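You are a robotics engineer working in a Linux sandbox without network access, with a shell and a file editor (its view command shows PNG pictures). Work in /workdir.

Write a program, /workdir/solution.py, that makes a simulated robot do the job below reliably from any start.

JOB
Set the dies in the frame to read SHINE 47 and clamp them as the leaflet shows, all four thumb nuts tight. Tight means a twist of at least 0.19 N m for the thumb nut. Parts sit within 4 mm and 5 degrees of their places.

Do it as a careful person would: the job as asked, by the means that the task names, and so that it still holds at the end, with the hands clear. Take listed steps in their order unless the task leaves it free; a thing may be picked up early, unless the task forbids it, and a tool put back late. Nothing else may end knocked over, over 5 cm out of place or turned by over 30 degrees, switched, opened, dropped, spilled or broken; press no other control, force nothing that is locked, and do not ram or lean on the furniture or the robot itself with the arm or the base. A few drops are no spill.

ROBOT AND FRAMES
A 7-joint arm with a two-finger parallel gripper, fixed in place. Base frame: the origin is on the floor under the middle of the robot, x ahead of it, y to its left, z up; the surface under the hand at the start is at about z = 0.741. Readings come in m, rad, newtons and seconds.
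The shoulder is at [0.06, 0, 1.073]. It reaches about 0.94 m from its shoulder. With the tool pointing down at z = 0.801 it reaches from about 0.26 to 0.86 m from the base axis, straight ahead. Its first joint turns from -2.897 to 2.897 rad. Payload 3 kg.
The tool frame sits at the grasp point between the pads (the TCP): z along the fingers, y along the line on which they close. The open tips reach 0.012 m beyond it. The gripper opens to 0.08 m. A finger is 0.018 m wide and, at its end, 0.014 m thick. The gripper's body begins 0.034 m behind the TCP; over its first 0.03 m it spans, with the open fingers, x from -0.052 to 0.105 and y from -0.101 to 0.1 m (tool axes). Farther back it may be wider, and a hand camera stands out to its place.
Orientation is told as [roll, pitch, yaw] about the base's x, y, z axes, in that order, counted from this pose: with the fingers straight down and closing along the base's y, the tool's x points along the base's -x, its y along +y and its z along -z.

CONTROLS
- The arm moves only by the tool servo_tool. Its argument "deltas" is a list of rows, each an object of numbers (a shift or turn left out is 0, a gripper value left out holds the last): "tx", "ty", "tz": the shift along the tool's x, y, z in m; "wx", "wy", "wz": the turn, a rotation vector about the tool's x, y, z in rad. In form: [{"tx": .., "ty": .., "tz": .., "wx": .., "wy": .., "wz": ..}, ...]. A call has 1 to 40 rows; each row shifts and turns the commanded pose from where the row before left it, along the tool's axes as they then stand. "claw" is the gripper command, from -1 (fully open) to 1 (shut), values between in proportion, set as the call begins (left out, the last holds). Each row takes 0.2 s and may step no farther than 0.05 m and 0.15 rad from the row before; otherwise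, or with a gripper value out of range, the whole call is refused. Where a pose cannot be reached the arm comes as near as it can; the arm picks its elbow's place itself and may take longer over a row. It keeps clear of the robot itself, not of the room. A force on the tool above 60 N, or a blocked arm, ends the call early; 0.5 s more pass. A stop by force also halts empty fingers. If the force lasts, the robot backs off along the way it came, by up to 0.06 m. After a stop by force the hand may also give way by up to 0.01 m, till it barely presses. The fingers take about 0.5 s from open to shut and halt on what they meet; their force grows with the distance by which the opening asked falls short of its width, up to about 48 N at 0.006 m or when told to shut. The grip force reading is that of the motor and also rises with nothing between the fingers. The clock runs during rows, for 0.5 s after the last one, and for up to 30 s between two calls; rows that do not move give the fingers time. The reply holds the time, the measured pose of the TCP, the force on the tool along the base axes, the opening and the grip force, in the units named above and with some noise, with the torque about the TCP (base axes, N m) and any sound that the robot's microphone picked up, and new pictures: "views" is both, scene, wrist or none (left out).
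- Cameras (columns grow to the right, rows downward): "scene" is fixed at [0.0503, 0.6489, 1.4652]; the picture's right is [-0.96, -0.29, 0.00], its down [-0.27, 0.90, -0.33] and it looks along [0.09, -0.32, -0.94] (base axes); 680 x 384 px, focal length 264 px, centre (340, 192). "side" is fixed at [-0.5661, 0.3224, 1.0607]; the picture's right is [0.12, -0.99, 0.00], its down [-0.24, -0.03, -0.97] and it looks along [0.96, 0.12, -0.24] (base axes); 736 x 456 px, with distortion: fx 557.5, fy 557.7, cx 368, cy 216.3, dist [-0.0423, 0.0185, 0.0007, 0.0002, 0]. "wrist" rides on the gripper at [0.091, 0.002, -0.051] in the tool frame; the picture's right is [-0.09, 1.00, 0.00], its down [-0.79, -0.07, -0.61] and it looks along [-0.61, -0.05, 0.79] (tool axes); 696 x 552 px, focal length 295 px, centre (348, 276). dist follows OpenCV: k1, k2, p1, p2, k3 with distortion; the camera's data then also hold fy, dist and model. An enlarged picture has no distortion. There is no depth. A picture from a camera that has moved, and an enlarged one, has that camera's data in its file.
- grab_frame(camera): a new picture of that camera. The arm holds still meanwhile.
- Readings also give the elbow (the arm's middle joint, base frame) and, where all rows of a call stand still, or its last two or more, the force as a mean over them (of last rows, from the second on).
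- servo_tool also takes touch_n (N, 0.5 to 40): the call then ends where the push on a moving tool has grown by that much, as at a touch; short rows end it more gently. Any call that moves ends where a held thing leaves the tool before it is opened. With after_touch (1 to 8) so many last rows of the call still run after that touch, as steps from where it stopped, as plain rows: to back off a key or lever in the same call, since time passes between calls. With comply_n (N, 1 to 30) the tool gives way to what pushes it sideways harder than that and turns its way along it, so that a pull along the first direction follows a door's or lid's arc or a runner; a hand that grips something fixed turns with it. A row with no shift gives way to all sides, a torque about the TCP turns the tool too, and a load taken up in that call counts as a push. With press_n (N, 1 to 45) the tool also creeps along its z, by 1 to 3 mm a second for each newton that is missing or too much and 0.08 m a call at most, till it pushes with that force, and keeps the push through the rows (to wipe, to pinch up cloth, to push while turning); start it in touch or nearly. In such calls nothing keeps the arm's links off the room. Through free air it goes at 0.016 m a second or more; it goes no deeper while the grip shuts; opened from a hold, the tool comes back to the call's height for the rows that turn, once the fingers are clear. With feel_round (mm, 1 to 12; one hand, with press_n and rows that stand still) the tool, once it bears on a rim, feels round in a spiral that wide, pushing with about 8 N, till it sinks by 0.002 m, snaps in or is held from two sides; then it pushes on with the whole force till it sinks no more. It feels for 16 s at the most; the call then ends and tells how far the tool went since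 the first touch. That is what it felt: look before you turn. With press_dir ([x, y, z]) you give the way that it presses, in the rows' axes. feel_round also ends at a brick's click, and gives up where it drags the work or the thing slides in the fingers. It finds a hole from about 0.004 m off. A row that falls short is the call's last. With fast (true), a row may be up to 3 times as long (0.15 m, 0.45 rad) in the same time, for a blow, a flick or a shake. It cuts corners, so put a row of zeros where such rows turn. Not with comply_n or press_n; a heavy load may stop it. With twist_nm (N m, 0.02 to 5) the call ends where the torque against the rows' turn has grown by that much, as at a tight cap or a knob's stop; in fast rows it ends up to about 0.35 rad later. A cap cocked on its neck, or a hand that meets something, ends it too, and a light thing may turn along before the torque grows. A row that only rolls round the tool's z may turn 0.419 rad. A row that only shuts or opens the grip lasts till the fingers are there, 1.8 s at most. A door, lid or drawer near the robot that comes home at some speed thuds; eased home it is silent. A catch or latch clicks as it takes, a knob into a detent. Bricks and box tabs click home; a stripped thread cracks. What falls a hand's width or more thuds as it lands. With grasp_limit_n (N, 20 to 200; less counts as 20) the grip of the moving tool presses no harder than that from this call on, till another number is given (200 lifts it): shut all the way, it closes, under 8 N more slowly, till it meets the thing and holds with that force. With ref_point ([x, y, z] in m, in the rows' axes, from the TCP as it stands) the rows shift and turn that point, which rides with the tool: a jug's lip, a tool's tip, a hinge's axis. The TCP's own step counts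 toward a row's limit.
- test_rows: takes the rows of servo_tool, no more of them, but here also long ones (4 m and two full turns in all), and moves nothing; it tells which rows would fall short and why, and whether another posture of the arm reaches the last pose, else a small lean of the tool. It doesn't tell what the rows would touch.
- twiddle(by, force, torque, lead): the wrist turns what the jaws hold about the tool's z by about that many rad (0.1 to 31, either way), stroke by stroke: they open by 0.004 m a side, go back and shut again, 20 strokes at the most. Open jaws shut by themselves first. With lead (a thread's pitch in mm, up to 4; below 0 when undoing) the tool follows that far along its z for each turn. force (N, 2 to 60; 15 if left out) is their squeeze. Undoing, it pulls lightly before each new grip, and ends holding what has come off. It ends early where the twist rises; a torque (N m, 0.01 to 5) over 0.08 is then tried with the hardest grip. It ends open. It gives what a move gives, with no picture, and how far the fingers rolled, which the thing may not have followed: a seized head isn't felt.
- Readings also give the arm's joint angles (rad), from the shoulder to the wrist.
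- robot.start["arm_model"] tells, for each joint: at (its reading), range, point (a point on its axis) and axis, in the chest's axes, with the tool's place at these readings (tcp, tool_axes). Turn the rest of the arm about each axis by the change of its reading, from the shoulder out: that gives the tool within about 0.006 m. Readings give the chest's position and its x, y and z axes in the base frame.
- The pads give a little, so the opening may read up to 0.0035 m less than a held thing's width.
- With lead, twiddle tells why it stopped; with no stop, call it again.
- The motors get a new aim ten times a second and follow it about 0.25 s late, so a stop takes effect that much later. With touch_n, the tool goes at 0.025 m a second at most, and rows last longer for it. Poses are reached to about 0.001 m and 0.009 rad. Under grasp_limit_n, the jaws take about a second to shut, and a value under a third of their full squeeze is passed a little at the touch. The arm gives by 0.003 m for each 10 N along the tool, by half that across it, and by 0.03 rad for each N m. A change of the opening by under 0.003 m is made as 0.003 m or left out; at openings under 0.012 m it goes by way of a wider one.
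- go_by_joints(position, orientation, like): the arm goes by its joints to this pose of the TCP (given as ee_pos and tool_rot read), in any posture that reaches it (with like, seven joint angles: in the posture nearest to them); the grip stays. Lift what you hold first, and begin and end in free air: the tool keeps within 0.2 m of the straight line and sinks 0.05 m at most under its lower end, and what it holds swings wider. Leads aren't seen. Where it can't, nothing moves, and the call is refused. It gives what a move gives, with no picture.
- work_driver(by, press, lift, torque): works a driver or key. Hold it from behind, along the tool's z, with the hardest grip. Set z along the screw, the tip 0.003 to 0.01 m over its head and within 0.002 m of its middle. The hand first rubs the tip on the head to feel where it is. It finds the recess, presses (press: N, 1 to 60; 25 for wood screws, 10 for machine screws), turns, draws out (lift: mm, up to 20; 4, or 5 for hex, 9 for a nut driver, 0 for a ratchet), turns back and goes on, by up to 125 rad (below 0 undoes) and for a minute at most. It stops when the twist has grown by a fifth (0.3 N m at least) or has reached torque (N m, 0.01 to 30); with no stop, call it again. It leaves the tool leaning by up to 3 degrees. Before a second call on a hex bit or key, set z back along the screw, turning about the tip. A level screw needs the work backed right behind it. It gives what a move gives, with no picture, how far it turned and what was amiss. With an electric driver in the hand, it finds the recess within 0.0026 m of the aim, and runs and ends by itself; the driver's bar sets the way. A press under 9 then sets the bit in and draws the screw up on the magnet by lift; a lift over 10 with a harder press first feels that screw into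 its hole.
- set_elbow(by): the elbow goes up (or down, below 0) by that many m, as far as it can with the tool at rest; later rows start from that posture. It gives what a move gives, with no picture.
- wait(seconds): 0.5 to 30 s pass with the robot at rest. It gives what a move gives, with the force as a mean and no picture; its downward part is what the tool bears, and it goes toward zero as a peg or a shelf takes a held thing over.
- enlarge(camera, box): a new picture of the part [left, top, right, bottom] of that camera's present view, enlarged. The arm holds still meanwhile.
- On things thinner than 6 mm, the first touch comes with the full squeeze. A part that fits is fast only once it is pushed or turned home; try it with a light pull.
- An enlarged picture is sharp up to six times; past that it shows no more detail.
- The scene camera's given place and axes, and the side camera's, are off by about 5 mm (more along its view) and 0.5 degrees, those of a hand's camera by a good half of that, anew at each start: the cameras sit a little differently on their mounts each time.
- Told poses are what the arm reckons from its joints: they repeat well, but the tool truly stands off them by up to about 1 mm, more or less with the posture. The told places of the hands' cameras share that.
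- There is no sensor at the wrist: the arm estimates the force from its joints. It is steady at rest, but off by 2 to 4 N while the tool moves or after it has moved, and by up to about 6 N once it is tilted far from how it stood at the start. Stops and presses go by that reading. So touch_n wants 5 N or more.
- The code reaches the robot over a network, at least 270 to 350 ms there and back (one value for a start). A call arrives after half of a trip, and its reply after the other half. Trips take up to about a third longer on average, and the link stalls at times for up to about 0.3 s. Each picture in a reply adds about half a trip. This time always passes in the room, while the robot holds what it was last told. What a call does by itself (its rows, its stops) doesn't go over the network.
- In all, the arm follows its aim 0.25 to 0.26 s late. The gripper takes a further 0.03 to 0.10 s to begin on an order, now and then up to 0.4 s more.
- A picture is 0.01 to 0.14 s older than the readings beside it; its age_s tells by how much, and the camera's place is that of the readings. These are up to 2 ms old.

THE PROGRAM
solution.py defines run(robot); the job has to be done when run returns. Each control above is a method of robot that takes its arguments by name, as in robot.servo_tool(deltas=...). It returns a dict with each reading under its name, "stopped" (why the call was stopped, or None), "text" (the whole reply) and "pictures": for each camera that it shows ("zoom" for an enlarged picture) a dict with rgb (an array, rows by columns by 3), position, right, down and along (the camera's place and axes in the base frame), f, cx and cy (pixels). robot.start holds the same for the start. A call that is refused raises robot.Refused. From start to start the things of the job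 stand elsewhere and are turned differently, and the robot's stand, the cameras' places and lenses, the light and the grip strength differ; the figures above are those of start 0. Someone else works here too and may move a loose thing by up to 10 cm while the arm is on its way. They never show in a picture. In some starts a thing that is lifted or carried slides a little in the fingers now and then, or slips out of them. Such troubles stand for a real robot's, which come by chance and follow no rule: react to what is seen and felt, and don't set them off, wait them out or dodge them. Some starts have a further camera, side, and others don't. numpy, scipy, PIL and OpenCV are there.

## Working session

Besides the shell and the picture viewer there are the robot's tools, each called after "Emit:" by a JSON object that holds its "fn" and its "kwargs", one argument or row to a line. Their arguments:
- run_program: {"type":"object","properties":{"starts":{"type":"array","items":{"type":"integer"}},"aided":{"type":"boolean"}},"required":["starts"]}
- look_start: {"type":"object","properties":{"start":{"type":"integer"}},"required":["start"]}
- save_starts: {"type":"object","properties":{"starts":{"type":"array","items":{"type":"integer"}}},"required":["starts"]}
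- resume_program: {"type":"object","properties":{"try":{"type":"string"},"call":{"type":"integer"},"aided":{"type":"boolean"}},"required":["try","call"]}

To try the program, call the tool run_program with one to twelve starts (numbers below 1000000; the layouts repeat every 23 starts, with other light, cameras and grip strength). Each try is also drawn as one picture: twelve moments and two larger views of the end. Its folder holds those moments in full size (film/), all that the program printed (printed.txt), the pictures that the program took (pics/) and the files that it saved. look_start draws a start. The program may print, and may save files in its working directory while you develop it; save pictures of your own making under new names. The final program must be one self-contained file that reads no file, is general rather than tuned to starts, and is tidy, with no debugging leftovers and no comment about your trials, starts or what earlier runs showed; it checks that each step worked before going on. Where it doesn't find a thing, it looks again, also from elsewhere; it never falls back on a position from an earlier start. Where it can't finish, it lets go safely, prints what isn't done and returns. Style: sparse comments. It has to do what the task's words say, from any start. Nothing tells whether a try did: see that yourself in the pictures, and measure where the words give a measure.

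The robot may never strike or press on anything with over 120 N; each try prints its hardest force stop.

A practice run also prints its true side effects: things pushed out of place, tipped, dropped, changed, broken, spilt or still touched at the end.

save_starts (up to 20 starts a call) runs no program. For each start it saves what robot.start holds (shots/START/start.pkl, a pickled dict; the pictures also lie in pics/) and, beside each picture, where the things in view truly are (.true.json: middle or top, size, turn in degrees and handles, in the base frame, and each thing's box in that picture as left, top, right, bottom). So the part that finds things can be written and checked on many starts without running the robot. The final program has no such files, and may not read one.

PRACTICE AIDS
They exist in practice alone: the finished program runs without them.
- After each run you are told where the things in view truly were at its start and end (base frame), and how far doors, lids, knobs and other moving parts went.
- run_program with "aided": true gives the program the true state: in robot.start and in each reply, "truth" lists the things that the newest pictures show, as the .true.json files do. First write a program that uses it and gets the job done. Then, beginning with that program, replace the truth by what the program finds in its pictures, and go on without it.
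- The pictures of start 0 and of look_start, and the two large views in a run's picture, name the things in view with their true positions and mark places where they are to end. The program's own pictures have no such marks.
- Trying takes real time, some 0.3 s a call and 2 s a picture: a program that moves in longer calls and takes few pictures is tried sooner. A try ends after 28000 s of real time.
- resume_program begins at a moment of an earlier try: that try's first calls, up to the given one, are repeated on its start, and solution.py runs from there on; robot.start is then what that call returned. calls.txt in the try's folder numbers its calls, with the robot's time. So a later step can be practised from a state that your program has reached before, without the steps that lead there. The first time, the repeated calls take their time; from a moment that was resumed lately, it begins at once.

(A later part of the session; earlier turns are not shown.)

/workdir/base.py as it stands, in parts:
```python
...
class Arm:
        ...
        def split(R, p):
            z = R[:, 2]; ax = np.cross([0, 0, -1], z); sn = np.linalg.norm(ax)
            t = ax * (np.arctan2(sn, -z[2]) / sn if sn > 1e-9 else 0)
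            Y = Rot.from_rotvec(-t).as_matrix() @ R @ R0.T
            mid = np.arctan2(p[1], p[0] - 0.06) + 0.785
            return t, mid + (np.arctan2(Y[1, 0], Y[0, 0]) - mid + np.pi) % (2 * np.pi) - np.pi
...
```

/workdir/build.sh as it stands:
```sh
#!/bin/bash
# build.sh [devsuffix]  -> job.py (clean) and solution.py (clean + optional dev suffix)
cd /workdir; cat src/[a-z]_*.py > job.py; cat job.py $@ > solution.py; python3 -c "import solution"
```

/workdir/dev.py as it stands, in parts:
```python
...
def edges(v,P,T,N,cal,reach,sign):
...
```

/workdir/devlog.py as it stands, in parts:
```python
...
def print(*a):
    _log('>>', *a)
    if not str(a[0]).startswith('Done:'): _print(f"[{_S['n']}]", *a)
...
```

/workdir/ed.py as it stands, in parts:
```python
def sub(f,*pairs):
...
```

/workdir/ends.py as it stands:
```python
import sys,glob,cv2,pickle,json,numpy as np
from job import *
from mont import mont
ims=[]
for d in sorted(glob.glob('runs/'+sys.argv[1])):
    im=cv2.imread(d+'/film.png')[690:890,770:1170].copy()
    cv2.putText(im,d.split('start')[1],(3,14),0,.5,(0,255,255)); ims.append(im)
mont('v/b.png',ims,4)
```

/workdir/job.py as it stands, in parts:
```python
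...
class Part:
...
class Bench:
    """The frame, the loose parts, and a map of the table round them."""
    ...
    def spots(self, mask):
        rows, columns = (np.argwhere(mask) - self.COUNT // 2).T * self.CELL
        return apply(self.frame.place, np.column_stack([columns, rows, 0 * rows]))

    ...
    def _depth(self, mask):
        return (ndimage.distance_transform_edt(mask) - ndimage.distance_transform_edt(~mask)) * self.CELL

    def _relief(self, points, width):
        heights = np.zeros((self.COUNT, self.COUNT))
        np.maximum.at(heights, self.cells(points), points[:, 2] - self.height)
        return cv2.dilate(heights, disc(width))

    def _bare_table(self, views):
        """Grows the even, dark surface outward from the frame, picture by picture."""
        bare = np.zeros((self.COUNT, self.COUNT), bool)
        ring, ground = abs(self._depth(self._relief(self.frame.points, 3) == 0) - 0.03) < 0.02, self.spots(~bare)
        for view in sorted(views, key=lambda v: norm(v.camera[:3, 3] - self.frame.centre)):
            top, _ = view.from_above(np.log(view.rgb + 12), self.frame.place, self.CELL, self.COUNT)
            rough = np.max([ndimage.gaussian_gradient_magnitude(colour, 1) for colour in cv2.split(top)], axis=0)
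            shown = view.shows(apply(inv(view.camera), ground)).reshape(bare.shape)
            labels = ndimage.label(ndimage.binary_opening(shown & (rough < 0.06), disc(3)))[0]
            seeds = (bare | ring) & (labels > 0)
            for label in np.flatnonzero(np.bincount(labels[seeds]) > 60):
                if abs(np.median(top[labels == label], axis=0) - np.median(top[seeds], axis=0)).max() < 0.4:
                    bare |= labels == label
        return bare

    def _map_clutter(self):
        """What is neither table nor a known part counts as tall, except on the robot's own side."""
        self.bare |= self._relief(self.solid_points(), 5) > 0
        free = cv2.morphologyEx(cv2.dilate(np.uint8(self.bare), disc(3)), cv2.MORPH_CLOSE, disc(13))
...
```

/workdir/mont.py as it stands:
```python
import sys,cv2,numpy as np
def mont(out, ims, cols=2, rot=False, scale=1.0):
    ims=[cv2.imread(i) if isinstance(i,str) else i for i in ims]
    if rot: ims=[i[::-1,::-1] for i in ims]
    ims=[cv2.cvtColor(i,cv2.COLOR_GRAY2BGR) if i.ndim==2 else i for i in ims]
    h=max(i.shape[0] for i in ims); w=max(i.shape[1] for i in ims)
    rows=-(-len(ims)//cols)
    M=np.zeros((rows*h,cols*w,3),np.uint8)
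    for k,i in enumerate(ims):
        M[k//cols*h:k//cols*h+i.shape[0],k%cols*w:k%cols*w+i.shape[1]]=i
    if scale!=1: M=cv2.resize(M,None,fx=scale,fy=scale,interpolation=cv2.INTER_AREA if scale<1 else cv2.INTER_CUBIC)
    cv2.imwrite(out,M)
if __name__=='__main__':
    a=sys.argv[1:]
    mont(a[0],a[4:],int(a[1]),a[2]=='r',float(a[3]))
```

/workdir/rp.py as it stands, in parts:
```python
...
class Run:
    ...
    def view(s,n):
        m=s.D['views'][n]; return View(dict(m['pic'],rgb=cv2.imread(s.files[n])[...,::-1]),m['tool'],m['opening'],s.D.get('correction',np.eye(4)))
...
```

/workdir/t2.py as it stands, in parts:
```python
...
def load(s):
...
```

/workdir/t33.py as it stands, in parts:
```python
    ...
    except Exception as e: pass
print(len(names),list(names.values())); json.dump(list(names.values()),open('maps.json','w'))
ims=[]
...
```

```bash
cd /workdir && cat src/c_arm.py; cat ed.py
```

```text
# ---------------------------------------------------------------- the arm

def upright_tool(at, yaw, pitch=0.0):
    return level(at, yaw) @ pose(turn=(0, pitch, 0)) @ FINGERS_DOWN


def lean_and_twist(tool):
    """The tool's lean from straight down, and its yaw counted from the middle of the wrist's range."""
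    lean = unit(np.array([tool[1, 2], -tool[0, 2], 0])) * np.arccos(np.clip(-tool[2, 2], -1, 1))
    return lean, wrap(yaw_of(pose(turn=-lean) @ tool @ FINGERS_DOWN) - bearing(tool[:3, 3]) - np.pi / 4)


def wrist_of(tool):
    """The middle of the wrist, from the shoulder."""
    flange = tool[:3, 3] - 0.207 * tool[:3, 2] - SHOULDER
    return flange - 0.088 * unit(flange - flange @ tool[:3, 2] * tool[:3, 2])


def overreach(tool):
    return norm(wrist_of(tool)) - 0.713


def backbend(tool):
    """The sine of the angle by which the hand is bent back from the forearm."""
    x, y, z = wrist = wrist_of(tool)
    dip = np.arccos(min(1, (norm(wrist) ** 2 + 0.0476) / (0.7856 * norm(wrist)))) + 0.212 - np.arcsin(z / norm(wrist))
    return tool[:3, 2] @ (np.sin(dip) * unit(np.array([x, y, 0])) + np.cos(dip) * UP)


def forearm_height(tool):
    """The height of the forearm's underside, which sinks as the hand leans outward."""
    outward = tool[:3, 2] @ unit((tool[:3, 3] - SHOULDER) * (1, 1, 0))
    return tool[2, 3] - 0.207 * tool[2, 2] - 0.088 * max(0, outward) - 0.075


def reachable(tool, slack=0.0):
    near = norm((apply(tool, [0 * UP, -0.207 * UP]) - SHOULDER)[:, :2], axis=1).min()
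    return (overreach(tool) < slack and near > 0.24 - slack and backbend(tool) < 0.5 + 20 * slack
            and abs(lean_and_twist(tool)[1]) < 2.62 + 20 * slack)


def drawn_in(tool):
    """The pose, shifted toward the robot till it is within the arm's length."""
    inward = -unit((tool[:3, 3] - SHOULDER) * (1, 1, 0))
    for _ in range(8):
        tool = pose(inward * max(0, overreach(tool) + 3 * MM)) @ tool
    return tool


def between(start, goal, step=0.04):
    """Poses on the straight way to the goal, turning the way that the wrist's range allows."""
    (lean, twist), (end_lean, end_twist) = lean_and_twist(start), lean_and_twist(goal)
    yaw = twist + bearing(start[:3, 3]) + np.pi / 4
    turn = end_twist + bearing(goal[:3, 3]) + np.pi / 4 - yaw
    shift = goal[:3, 3] - start[:3, 3]
    count = 1 + int(max(norm(shift) / step, np.hypot(turn, norm(end_lean - lean)) / 0.13))
    return [pose(start[:3, 3] + shift * t, lean + (end_lean - lean) * t) @ upright_tool((0, 0, 0), yaw + turn * t)
            for t in np.arange(1, count + 1) / count]


def through(corners, step):
    return [tool for a, b in zip(corners, corners[1:]) for tool in between(a, b, step)]


def claw_for(opening):
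    return float(np.clip(1 - 2 * opening / FULL_OPENING, -1, 1))


class Arm:
    def __init__(self, robot):
        self.robot, self.reading = robot, robot.start
        self.correction = np.eye(4)
        self.held = None
        self.trail = [(np.eye(4), self.tool)]
        self.first_view = self.look()
        self.mount = inv(self.tool) @ self.first_view.camera

    @property
    def tool(self):
        turn = Rotation.from_euler("xyz", self.reading["tool_rot"]).as_rotvec()
        return pose(self.reading["ee_pos"], turn) @ FINGERS_DOWN

    @property
    def opening(self):
        return self.reading["width"]

    @property
    def squeezing(self):
        return self.reading["finger_force"] > 10

    @property
    def joints(self):
        return self.reading["joint angles"]

    @property
    def contorted(self):
        return abs(self.joints[2]) > 1.2 or abs(self.joints[4]) > 1.7

    def look(self):
        picture = self.robot.grab_frame(camera="wrist")["pictures"]["wrist"]
        return View(picture, self.tool, self.opening, self.correction)

    def zoom(self, points):
        size = self.first_view.size
        pixels = np.clip(self.first_view.pixels(apply(inv(self.tool @ self.mount), points)), 0, size)
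        half = size * np.clip(((np.ptp(pixels, axis=0) + 60) / size).max(), 0.25, 0.98) / 2
        middle = np.clip((pixels.min(0) + pixels.max(0)) / 2, half, size - half)
        reply = self.robot.enlarge(camera="wrist", box=[int(v) for v in (*(middle - half), *(middle + half))])
        return View(reply["pictures"]["zoom"], self.tool, self.opening, self.correction)

    def aim(self):
        """The commanded pose. The motors round it, so the sum of the rows is laid onto several readings."""
        star = 0.12 * np.vstack([np.eye(3), -np.eye(3)])
        summed, read = (np.vstack([apply(place, star) for place in places]) for places in zip(*self.trail))
        turn = Rotation.align_vectors(read - read.mean(0), summed - summed.mean(0))[0].as_rotvec()
        return pose(read.mean(0), turn) @ pose(-summed.mean(0)) @ self.trail[-1][0]

    def follow(self, poses, opening=None, **options):
        if opening is not None:
            options["claw"] = claw_for(opening)
        start, gripped = self.aim(), self.opening
        steps = [inv(a) @ b for a, b in zip([start] + poses, poses)]
        rows = [dict(zip(("tx", "ty", "tz", "wx", "wy", "wz"), map(float, (*step[:3, 3], *turn_of(step)))))
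                for step in steps] + [{}]
        for first in range(0, len(rows), 40):
            self.reading = self.robot.servo_tool(deltas=rows[first:first + 40], **options)
            if stopped := self.reading["stopped"] or "":
                break
        move, (shift, turn) = inv(start) @ poses[-1], self.error(poses[-1])
        on_course = not stopped and shift < 1.3 * MM + 0.007 * norm(move[:3, 3]) and turn < 0.015
        self.trail = self.trail[-7:] * int(on_course) + [(self.trail[-1][0] @ move, self.tool)]
        if self.held and ("left the tool" in stopped or self.opening < gripped - 4 * MM):
            raise Trouble(f"the {self.held.kind} slipped out")
        if stopped and "touch_n" not in options:
            raise Trouble(stopped)

    def error(self, goal):
        off = inv(goal) @ self.tool
        return norm(off[:3, 3]), norm(turn_of(off))

    def settle(self, goal):
        for _ in range(2):
            shift, turn = self.error(goal)
            if shift > 0.8 * MM or turn > 0.007:
                self.follow(between(self.tool, goal, 0.01))
        shift, turn = self.error(goal)
        if shift > 2 * MM or turn > 0.02:
            raise Trouble("the hand fell short of its pose")

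    def ease(self, goal, touch=8):
        """A gentle straight move that ends at a touch; tells whether it arrived."""
        self.follow(between(self.tool, goal, 4 * MM), touch_n=touch)
        return self.error(goal)[0] < 2 * MM

    def rise(self, height):
        self.follow(between(self.tool, raised(self.tool, height), 0.012))

    def grip(self, opening):
        for _ in range(2):
            self.reading = self.robot.servo_tool(deltas=[{}] * 4, claw=claw_for(opening))
            if not self.reading["stopped"]:
                break
            self.trail = [(np.eye(4), self.tool)]

    def roll(self, angle, step):
        start = self.aim()
        self.follow([start @ level((0, 0, 0), part) for part in np.linspace(0, angle, int(abs(angle) / step) + 2)])

    def straighten(self, at):
        """Goes to a point with elbow and wrist in the arm's line; the hand has to be high up in free air."""
        heading = float(bearing(at))
        with suppress(self.robot.Refused):
            self.reading = self.robot.go_by_joints(position=at.tolist(), orientation=[0, 0, heading],
                                                   like=[heading, 0, 0, 2, 0, 1, 0])
            self.trail = [(np.eye(4), self.tool)]

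    def twiddle(self, angle):
        """Screws down the nut between the fingers and unwinds the wrist.
        Tells how far the fingers turned and whether the nut felt tight."""
        wrist = self.joints[-1]
        reply = self.reading = self.robot.twiddle(by=angle, force=15, torque=TIGHT, lead=PITCH)
        self.trail = [(np.eye(4), self.tool)]
        self.roll(wrist - self.joints[-1], 0.14)
        if self.opening < 0.012:
            raise Trouble("there is no nut on the stud")
        return reply["fingers rolled"], "twist" in (reply["stopped"] or "")

    def wring(self, angle):
        """One slow stroke with the hardest grip, which tightens further than twiddling does."""
        opening = self.opening
        self.grip(0)
        self.roll(angle, 0.015)
        self.grip(opening)


def sub(f,*pairs):
    import glob
    f=glob.glob('/workdir/src/'+f+'_*.py')[0] if len(f)==1 else f
    s=open(f).read()
    for p in pairs:
        assert s.count(p[0])==1,(f,p[0],s.count(p[0]))
        if len(p)==2: s=s.replace(*p)
        else:
            i=s.index(p[0]); j=s.index(p[1],i+1) if p[1] else len(s); s=s[:i]+p[2]+s[j:]
    open(f,'w').write(s)
```

```bash
cd /workdir && cat > e.py <<'E'
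from ed import sub
sub('d',('''        """Grows the even, dark surface outward from the frame, picture by picture."""
        bare = np.zeros((self.COUNT, self.COUNT), bool)
        ring, ground = abs(self._depth(self._relief(self.frame.points, 3) == 0) - 0.03) < 0.02, self.spots(~bare)
''','''        """Grows the even, dark surface outward from a strip along the frame, picture by picture."""
        bare = np.zeros((self.COUNT, self.COUNT), bool)
        ground, (across, along) = self.spots(~bare), abs(np.indices(bare.shape) - self.COUNT // 2) * self.CELL
        strip = (along < 0.45) & (across < 0.1) & (self._relief(self.frame.points, 7) == 0)
'''),('(bare | ring)','(bare | strip)'),
('''                    bare |= labels == label
        return bare
''','''                    bare |= labels == label
        # A dark floor may pass for table, but the front edge leaves a line that is mostly not bare.
        widths = bare.sum(1)
        bare[:np.flatnonzero(widths[:self.COUNT // 2 - 40] < 0.3 * widths.max()).max(initial=0)] = False
        return bare
'''))
E
python3 e.py && cat src/[a-z]_*.py > job.py && cat > t34.py <<'E'
from rp import *
ims=[]; edges=[]
for n in sorted(json.load(open('maps.json')),key=lambda n:int(n.split('start')[1])):
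    r=Run(n); k=n.split('start')[1]
    b=Bench(Part(r.shapes['frame'],r.frame),[r.view(s[0]) for s in r.D['scans'] if s[2]==0.36])
    rows=np.flatnonzero(b.bare.any(1)); cols=np.flatnonzero(b.bare.any(0)); edges.append((k,int(rows[0]-200)*4,int(rows[-1]-200)*4,int(cols[0]-200)*4,int(cols[-1]-200)*4))
    b.parts=[Part(r.shapes[k],T,q) for k,T,q in r.D['parts0']]; b._map_clutter()
    im=np.dstack([b.bare*120+ (b.inland>0)*60,b.bare*120+(b.off_clutter>0)*60,b.bare*120+(b.off_leaflet>0)*60]).astype('u1')[::-1][60:290,20:380]
    im=cv2.resize(im,None,fx=.45,fy=.45,interpolation=cv2.INTER_AREA); cv2.putText(im,f"{k}",(3,12),0,.4,(0,255,255)); ims.append(im)
mont('v/a.png',ims,8); e=np.array([x[1:] for x in edges]); print(e.min(0),e.max(0))
E
timeout 570 python3 t34.py
```

```text
[-228  456 -596  588] [-220  464 -592  592]
```

View /workdir/v/a.png

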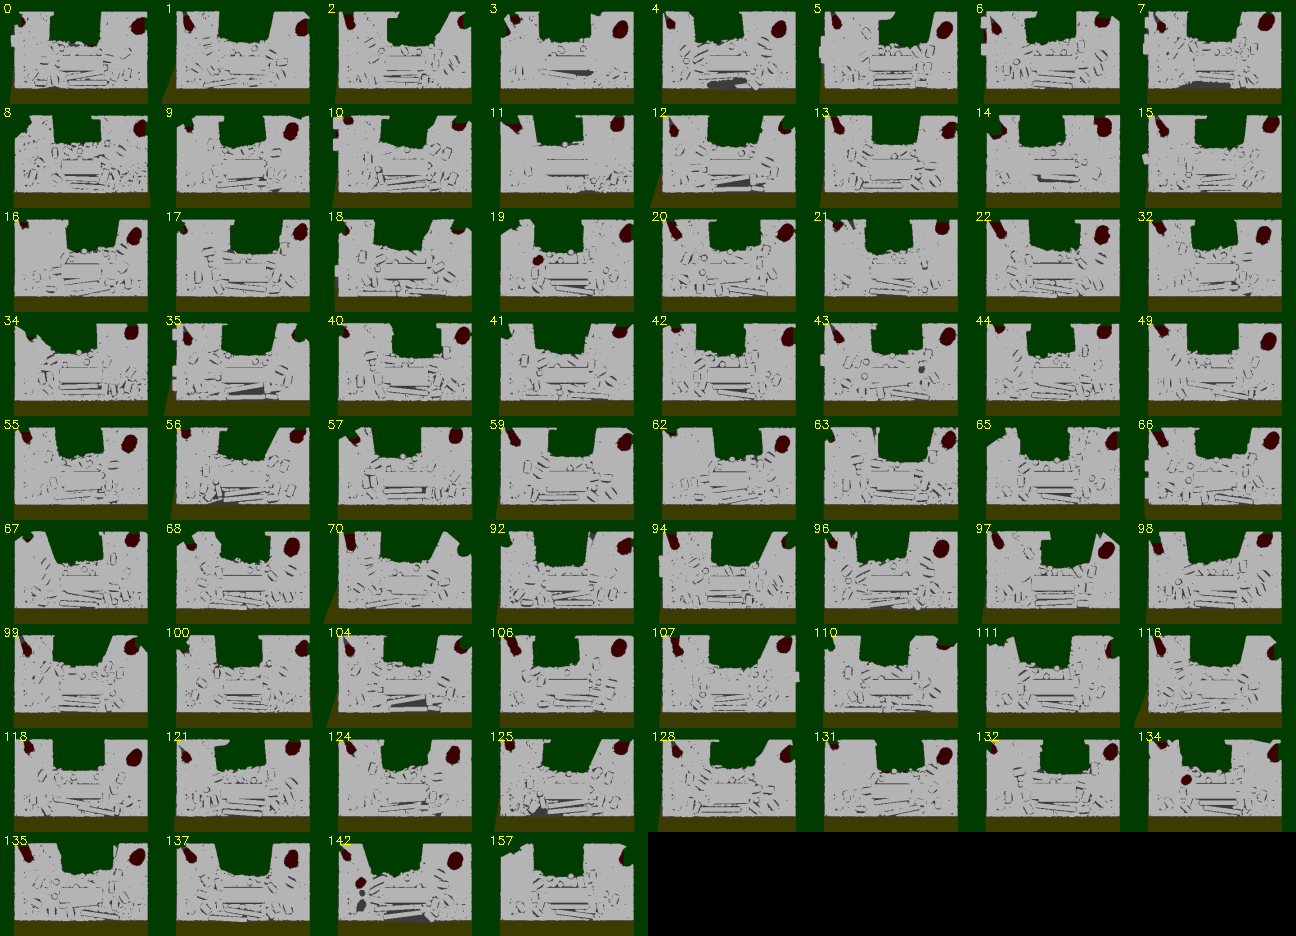

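```bash
cd /workdir && python3 ends.py '050*' && ./build.sh devlog.py
```

```text
(no output)
```

View /workdir/v/b.png

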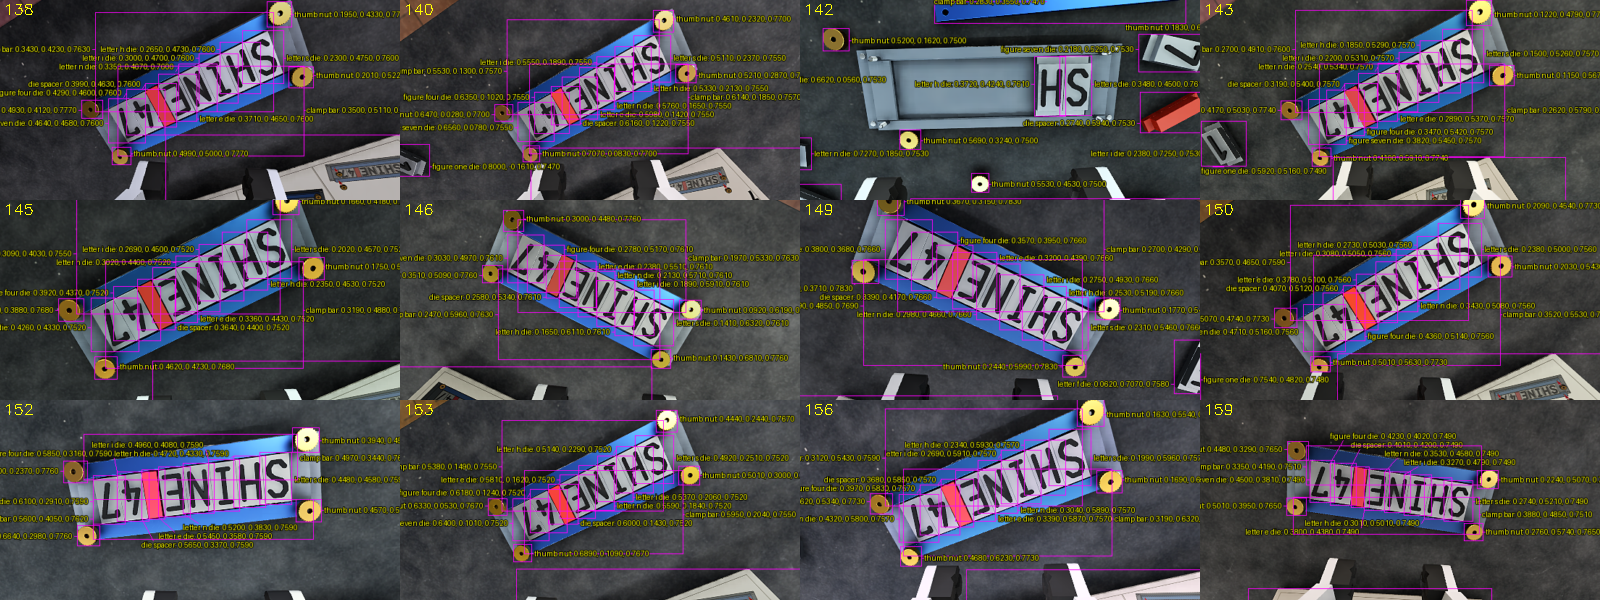

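Emit:
{"fn": "run_program", "kwargs": {
  "starts": [142],
  "aided": true
}}

```text
start 142: the program ran to its end; ended at 1521 s after 390 calls; force stops 0; side effects: none; picture: runs/052_start142/film.png
truly, at the start (base frame, m): letter s die middle [0.556, 0.119, 0.753], turned 117.0 degrees; letter h die middle [0.36, 0.625, 0.753], turned -112.0 degrees; letter i die middle [0.238, 0.725, 0.753], turned -92.0 degrees; letter n die middle [0.727, 0.185, 0.753], turned -146.0 degrees; letter e die middle [0.443, 0.073, 0.753], turned -3.0 degrees; die spacer middle [0.274, 0.594, 0.753], turned -106.0 degrees; figure four die middle [0.775, 0.27, 0.753], turned 15.0 degrees; figure seven die middle [0.218, 0.525, 0.753], turned 30.0 degrees; clamp bar middle [0.29, 0.259, 0.747], turned -39.0 degrees; clamp bar middle [0.283, 0.355, 0.747], turned -43.0 degrees; thumb nut middle [0.553, 0.453, 0.75], turned 44.0 degrees; thumb nut middle [0.569, 0.324, 0.75], turned -3.0 degrees; thumb nut middle [0.183, 0.654, 0.75], turned 50.0 degrees; thumb nut middle [0.52, 0.162, 0.75], turned -56.0 degrees; figure one die middle [0.662, 0.056, 0.753], turned -3.0 degrees
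truly, at the end (base frame, m): letter s die middle [0.348, 0.45, 0.761], turned 133.0 degrees; letter h die middle [0.372, 0.424, 0.761], turned -47.0 degrees; letter i die middle [0.396, 0.398, 0.761], turned -47.0 degrees; letter n die middle [0.421, 0.373, 0.761], turned -47.0 degrees; letter e die middle [0.445, 0.346, 0.761], turned -47.0 degrees; die spacer middle [0.466, 0.325, 0.761], turned -47.0 degrees; figure four die middle [0.486, 0.303, 0.761], turned -47.0 degrees; figure seven die middle [0.511, 0.277, 0.761], turned -47.0 degrees; clamp bar middle [0.396, 0.333, 0.764], turned -46.0 degrees; clamp bar middle [0.463, 0.394, 0.764], turned -47.0 degrees; thumb nut middle [0.358, 0.505, 0.778], turned -40.0 degrees; thumb nut middle [0.501, 0.222, 0.778], turned -92.0 degrees; thumb nut middle [0.566, 0.284, 0.778], turned -97.0 degrees; thumb nut middle [0.292, 0.443, 0.778], turned -112.0 degrees; leaflet middle [0.594, 0.646, 0.874], turned -41.0 degrees; figure one die middle [0.662, 0.056, 0.753], turned -3.0 degrees
[47] S: the S is not where it was expected; trying again
```

```bash
cd /workdir && ./build.sh && cp solution.py final_053.py && cp -r src src_bak_053 && grep -n -i -E 'truth|pickle|open\(|DEV' solution.py; awk 'length>120' solution.py | wc -l; diff final_050.py solution.py
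```

```text
0
775c775
<         """Grows the even, dark surface outward from the frame, picture by picture."""
---
>         """Grows the even, dark surface outward from a strip along the frame, picture by picture."""
777c777,778
<         ring, ground = abs(self._depth(self._relief(self.frame.points, 3) == 0) - 0.03) < 0.02, self.spots(~bare)
---
>         ground, (across, along) = self.spots(~bare), abs(np.indices(bare.shape) - self.COUNT // 2) * self.CELL
>         strip = (along < 0.45) & (across < 0.1) & (self._relief(self.frame.points, 7) == 0)
783c784
<             seeds = (bare | ring) & (labels > 0)
---
>             seeds = (bare | strip) & (labels > 0)
786a788,790
>         # A dark floor may pass for table, but the front edge leaves a line that is mostly not bare.
>         widths = bare.sum(1)
>         bare[:np.flatnonzero(widths[:self.COUNT // 2 - 40] < 0.3 * widths.max()).max(initial=0)] = False
```

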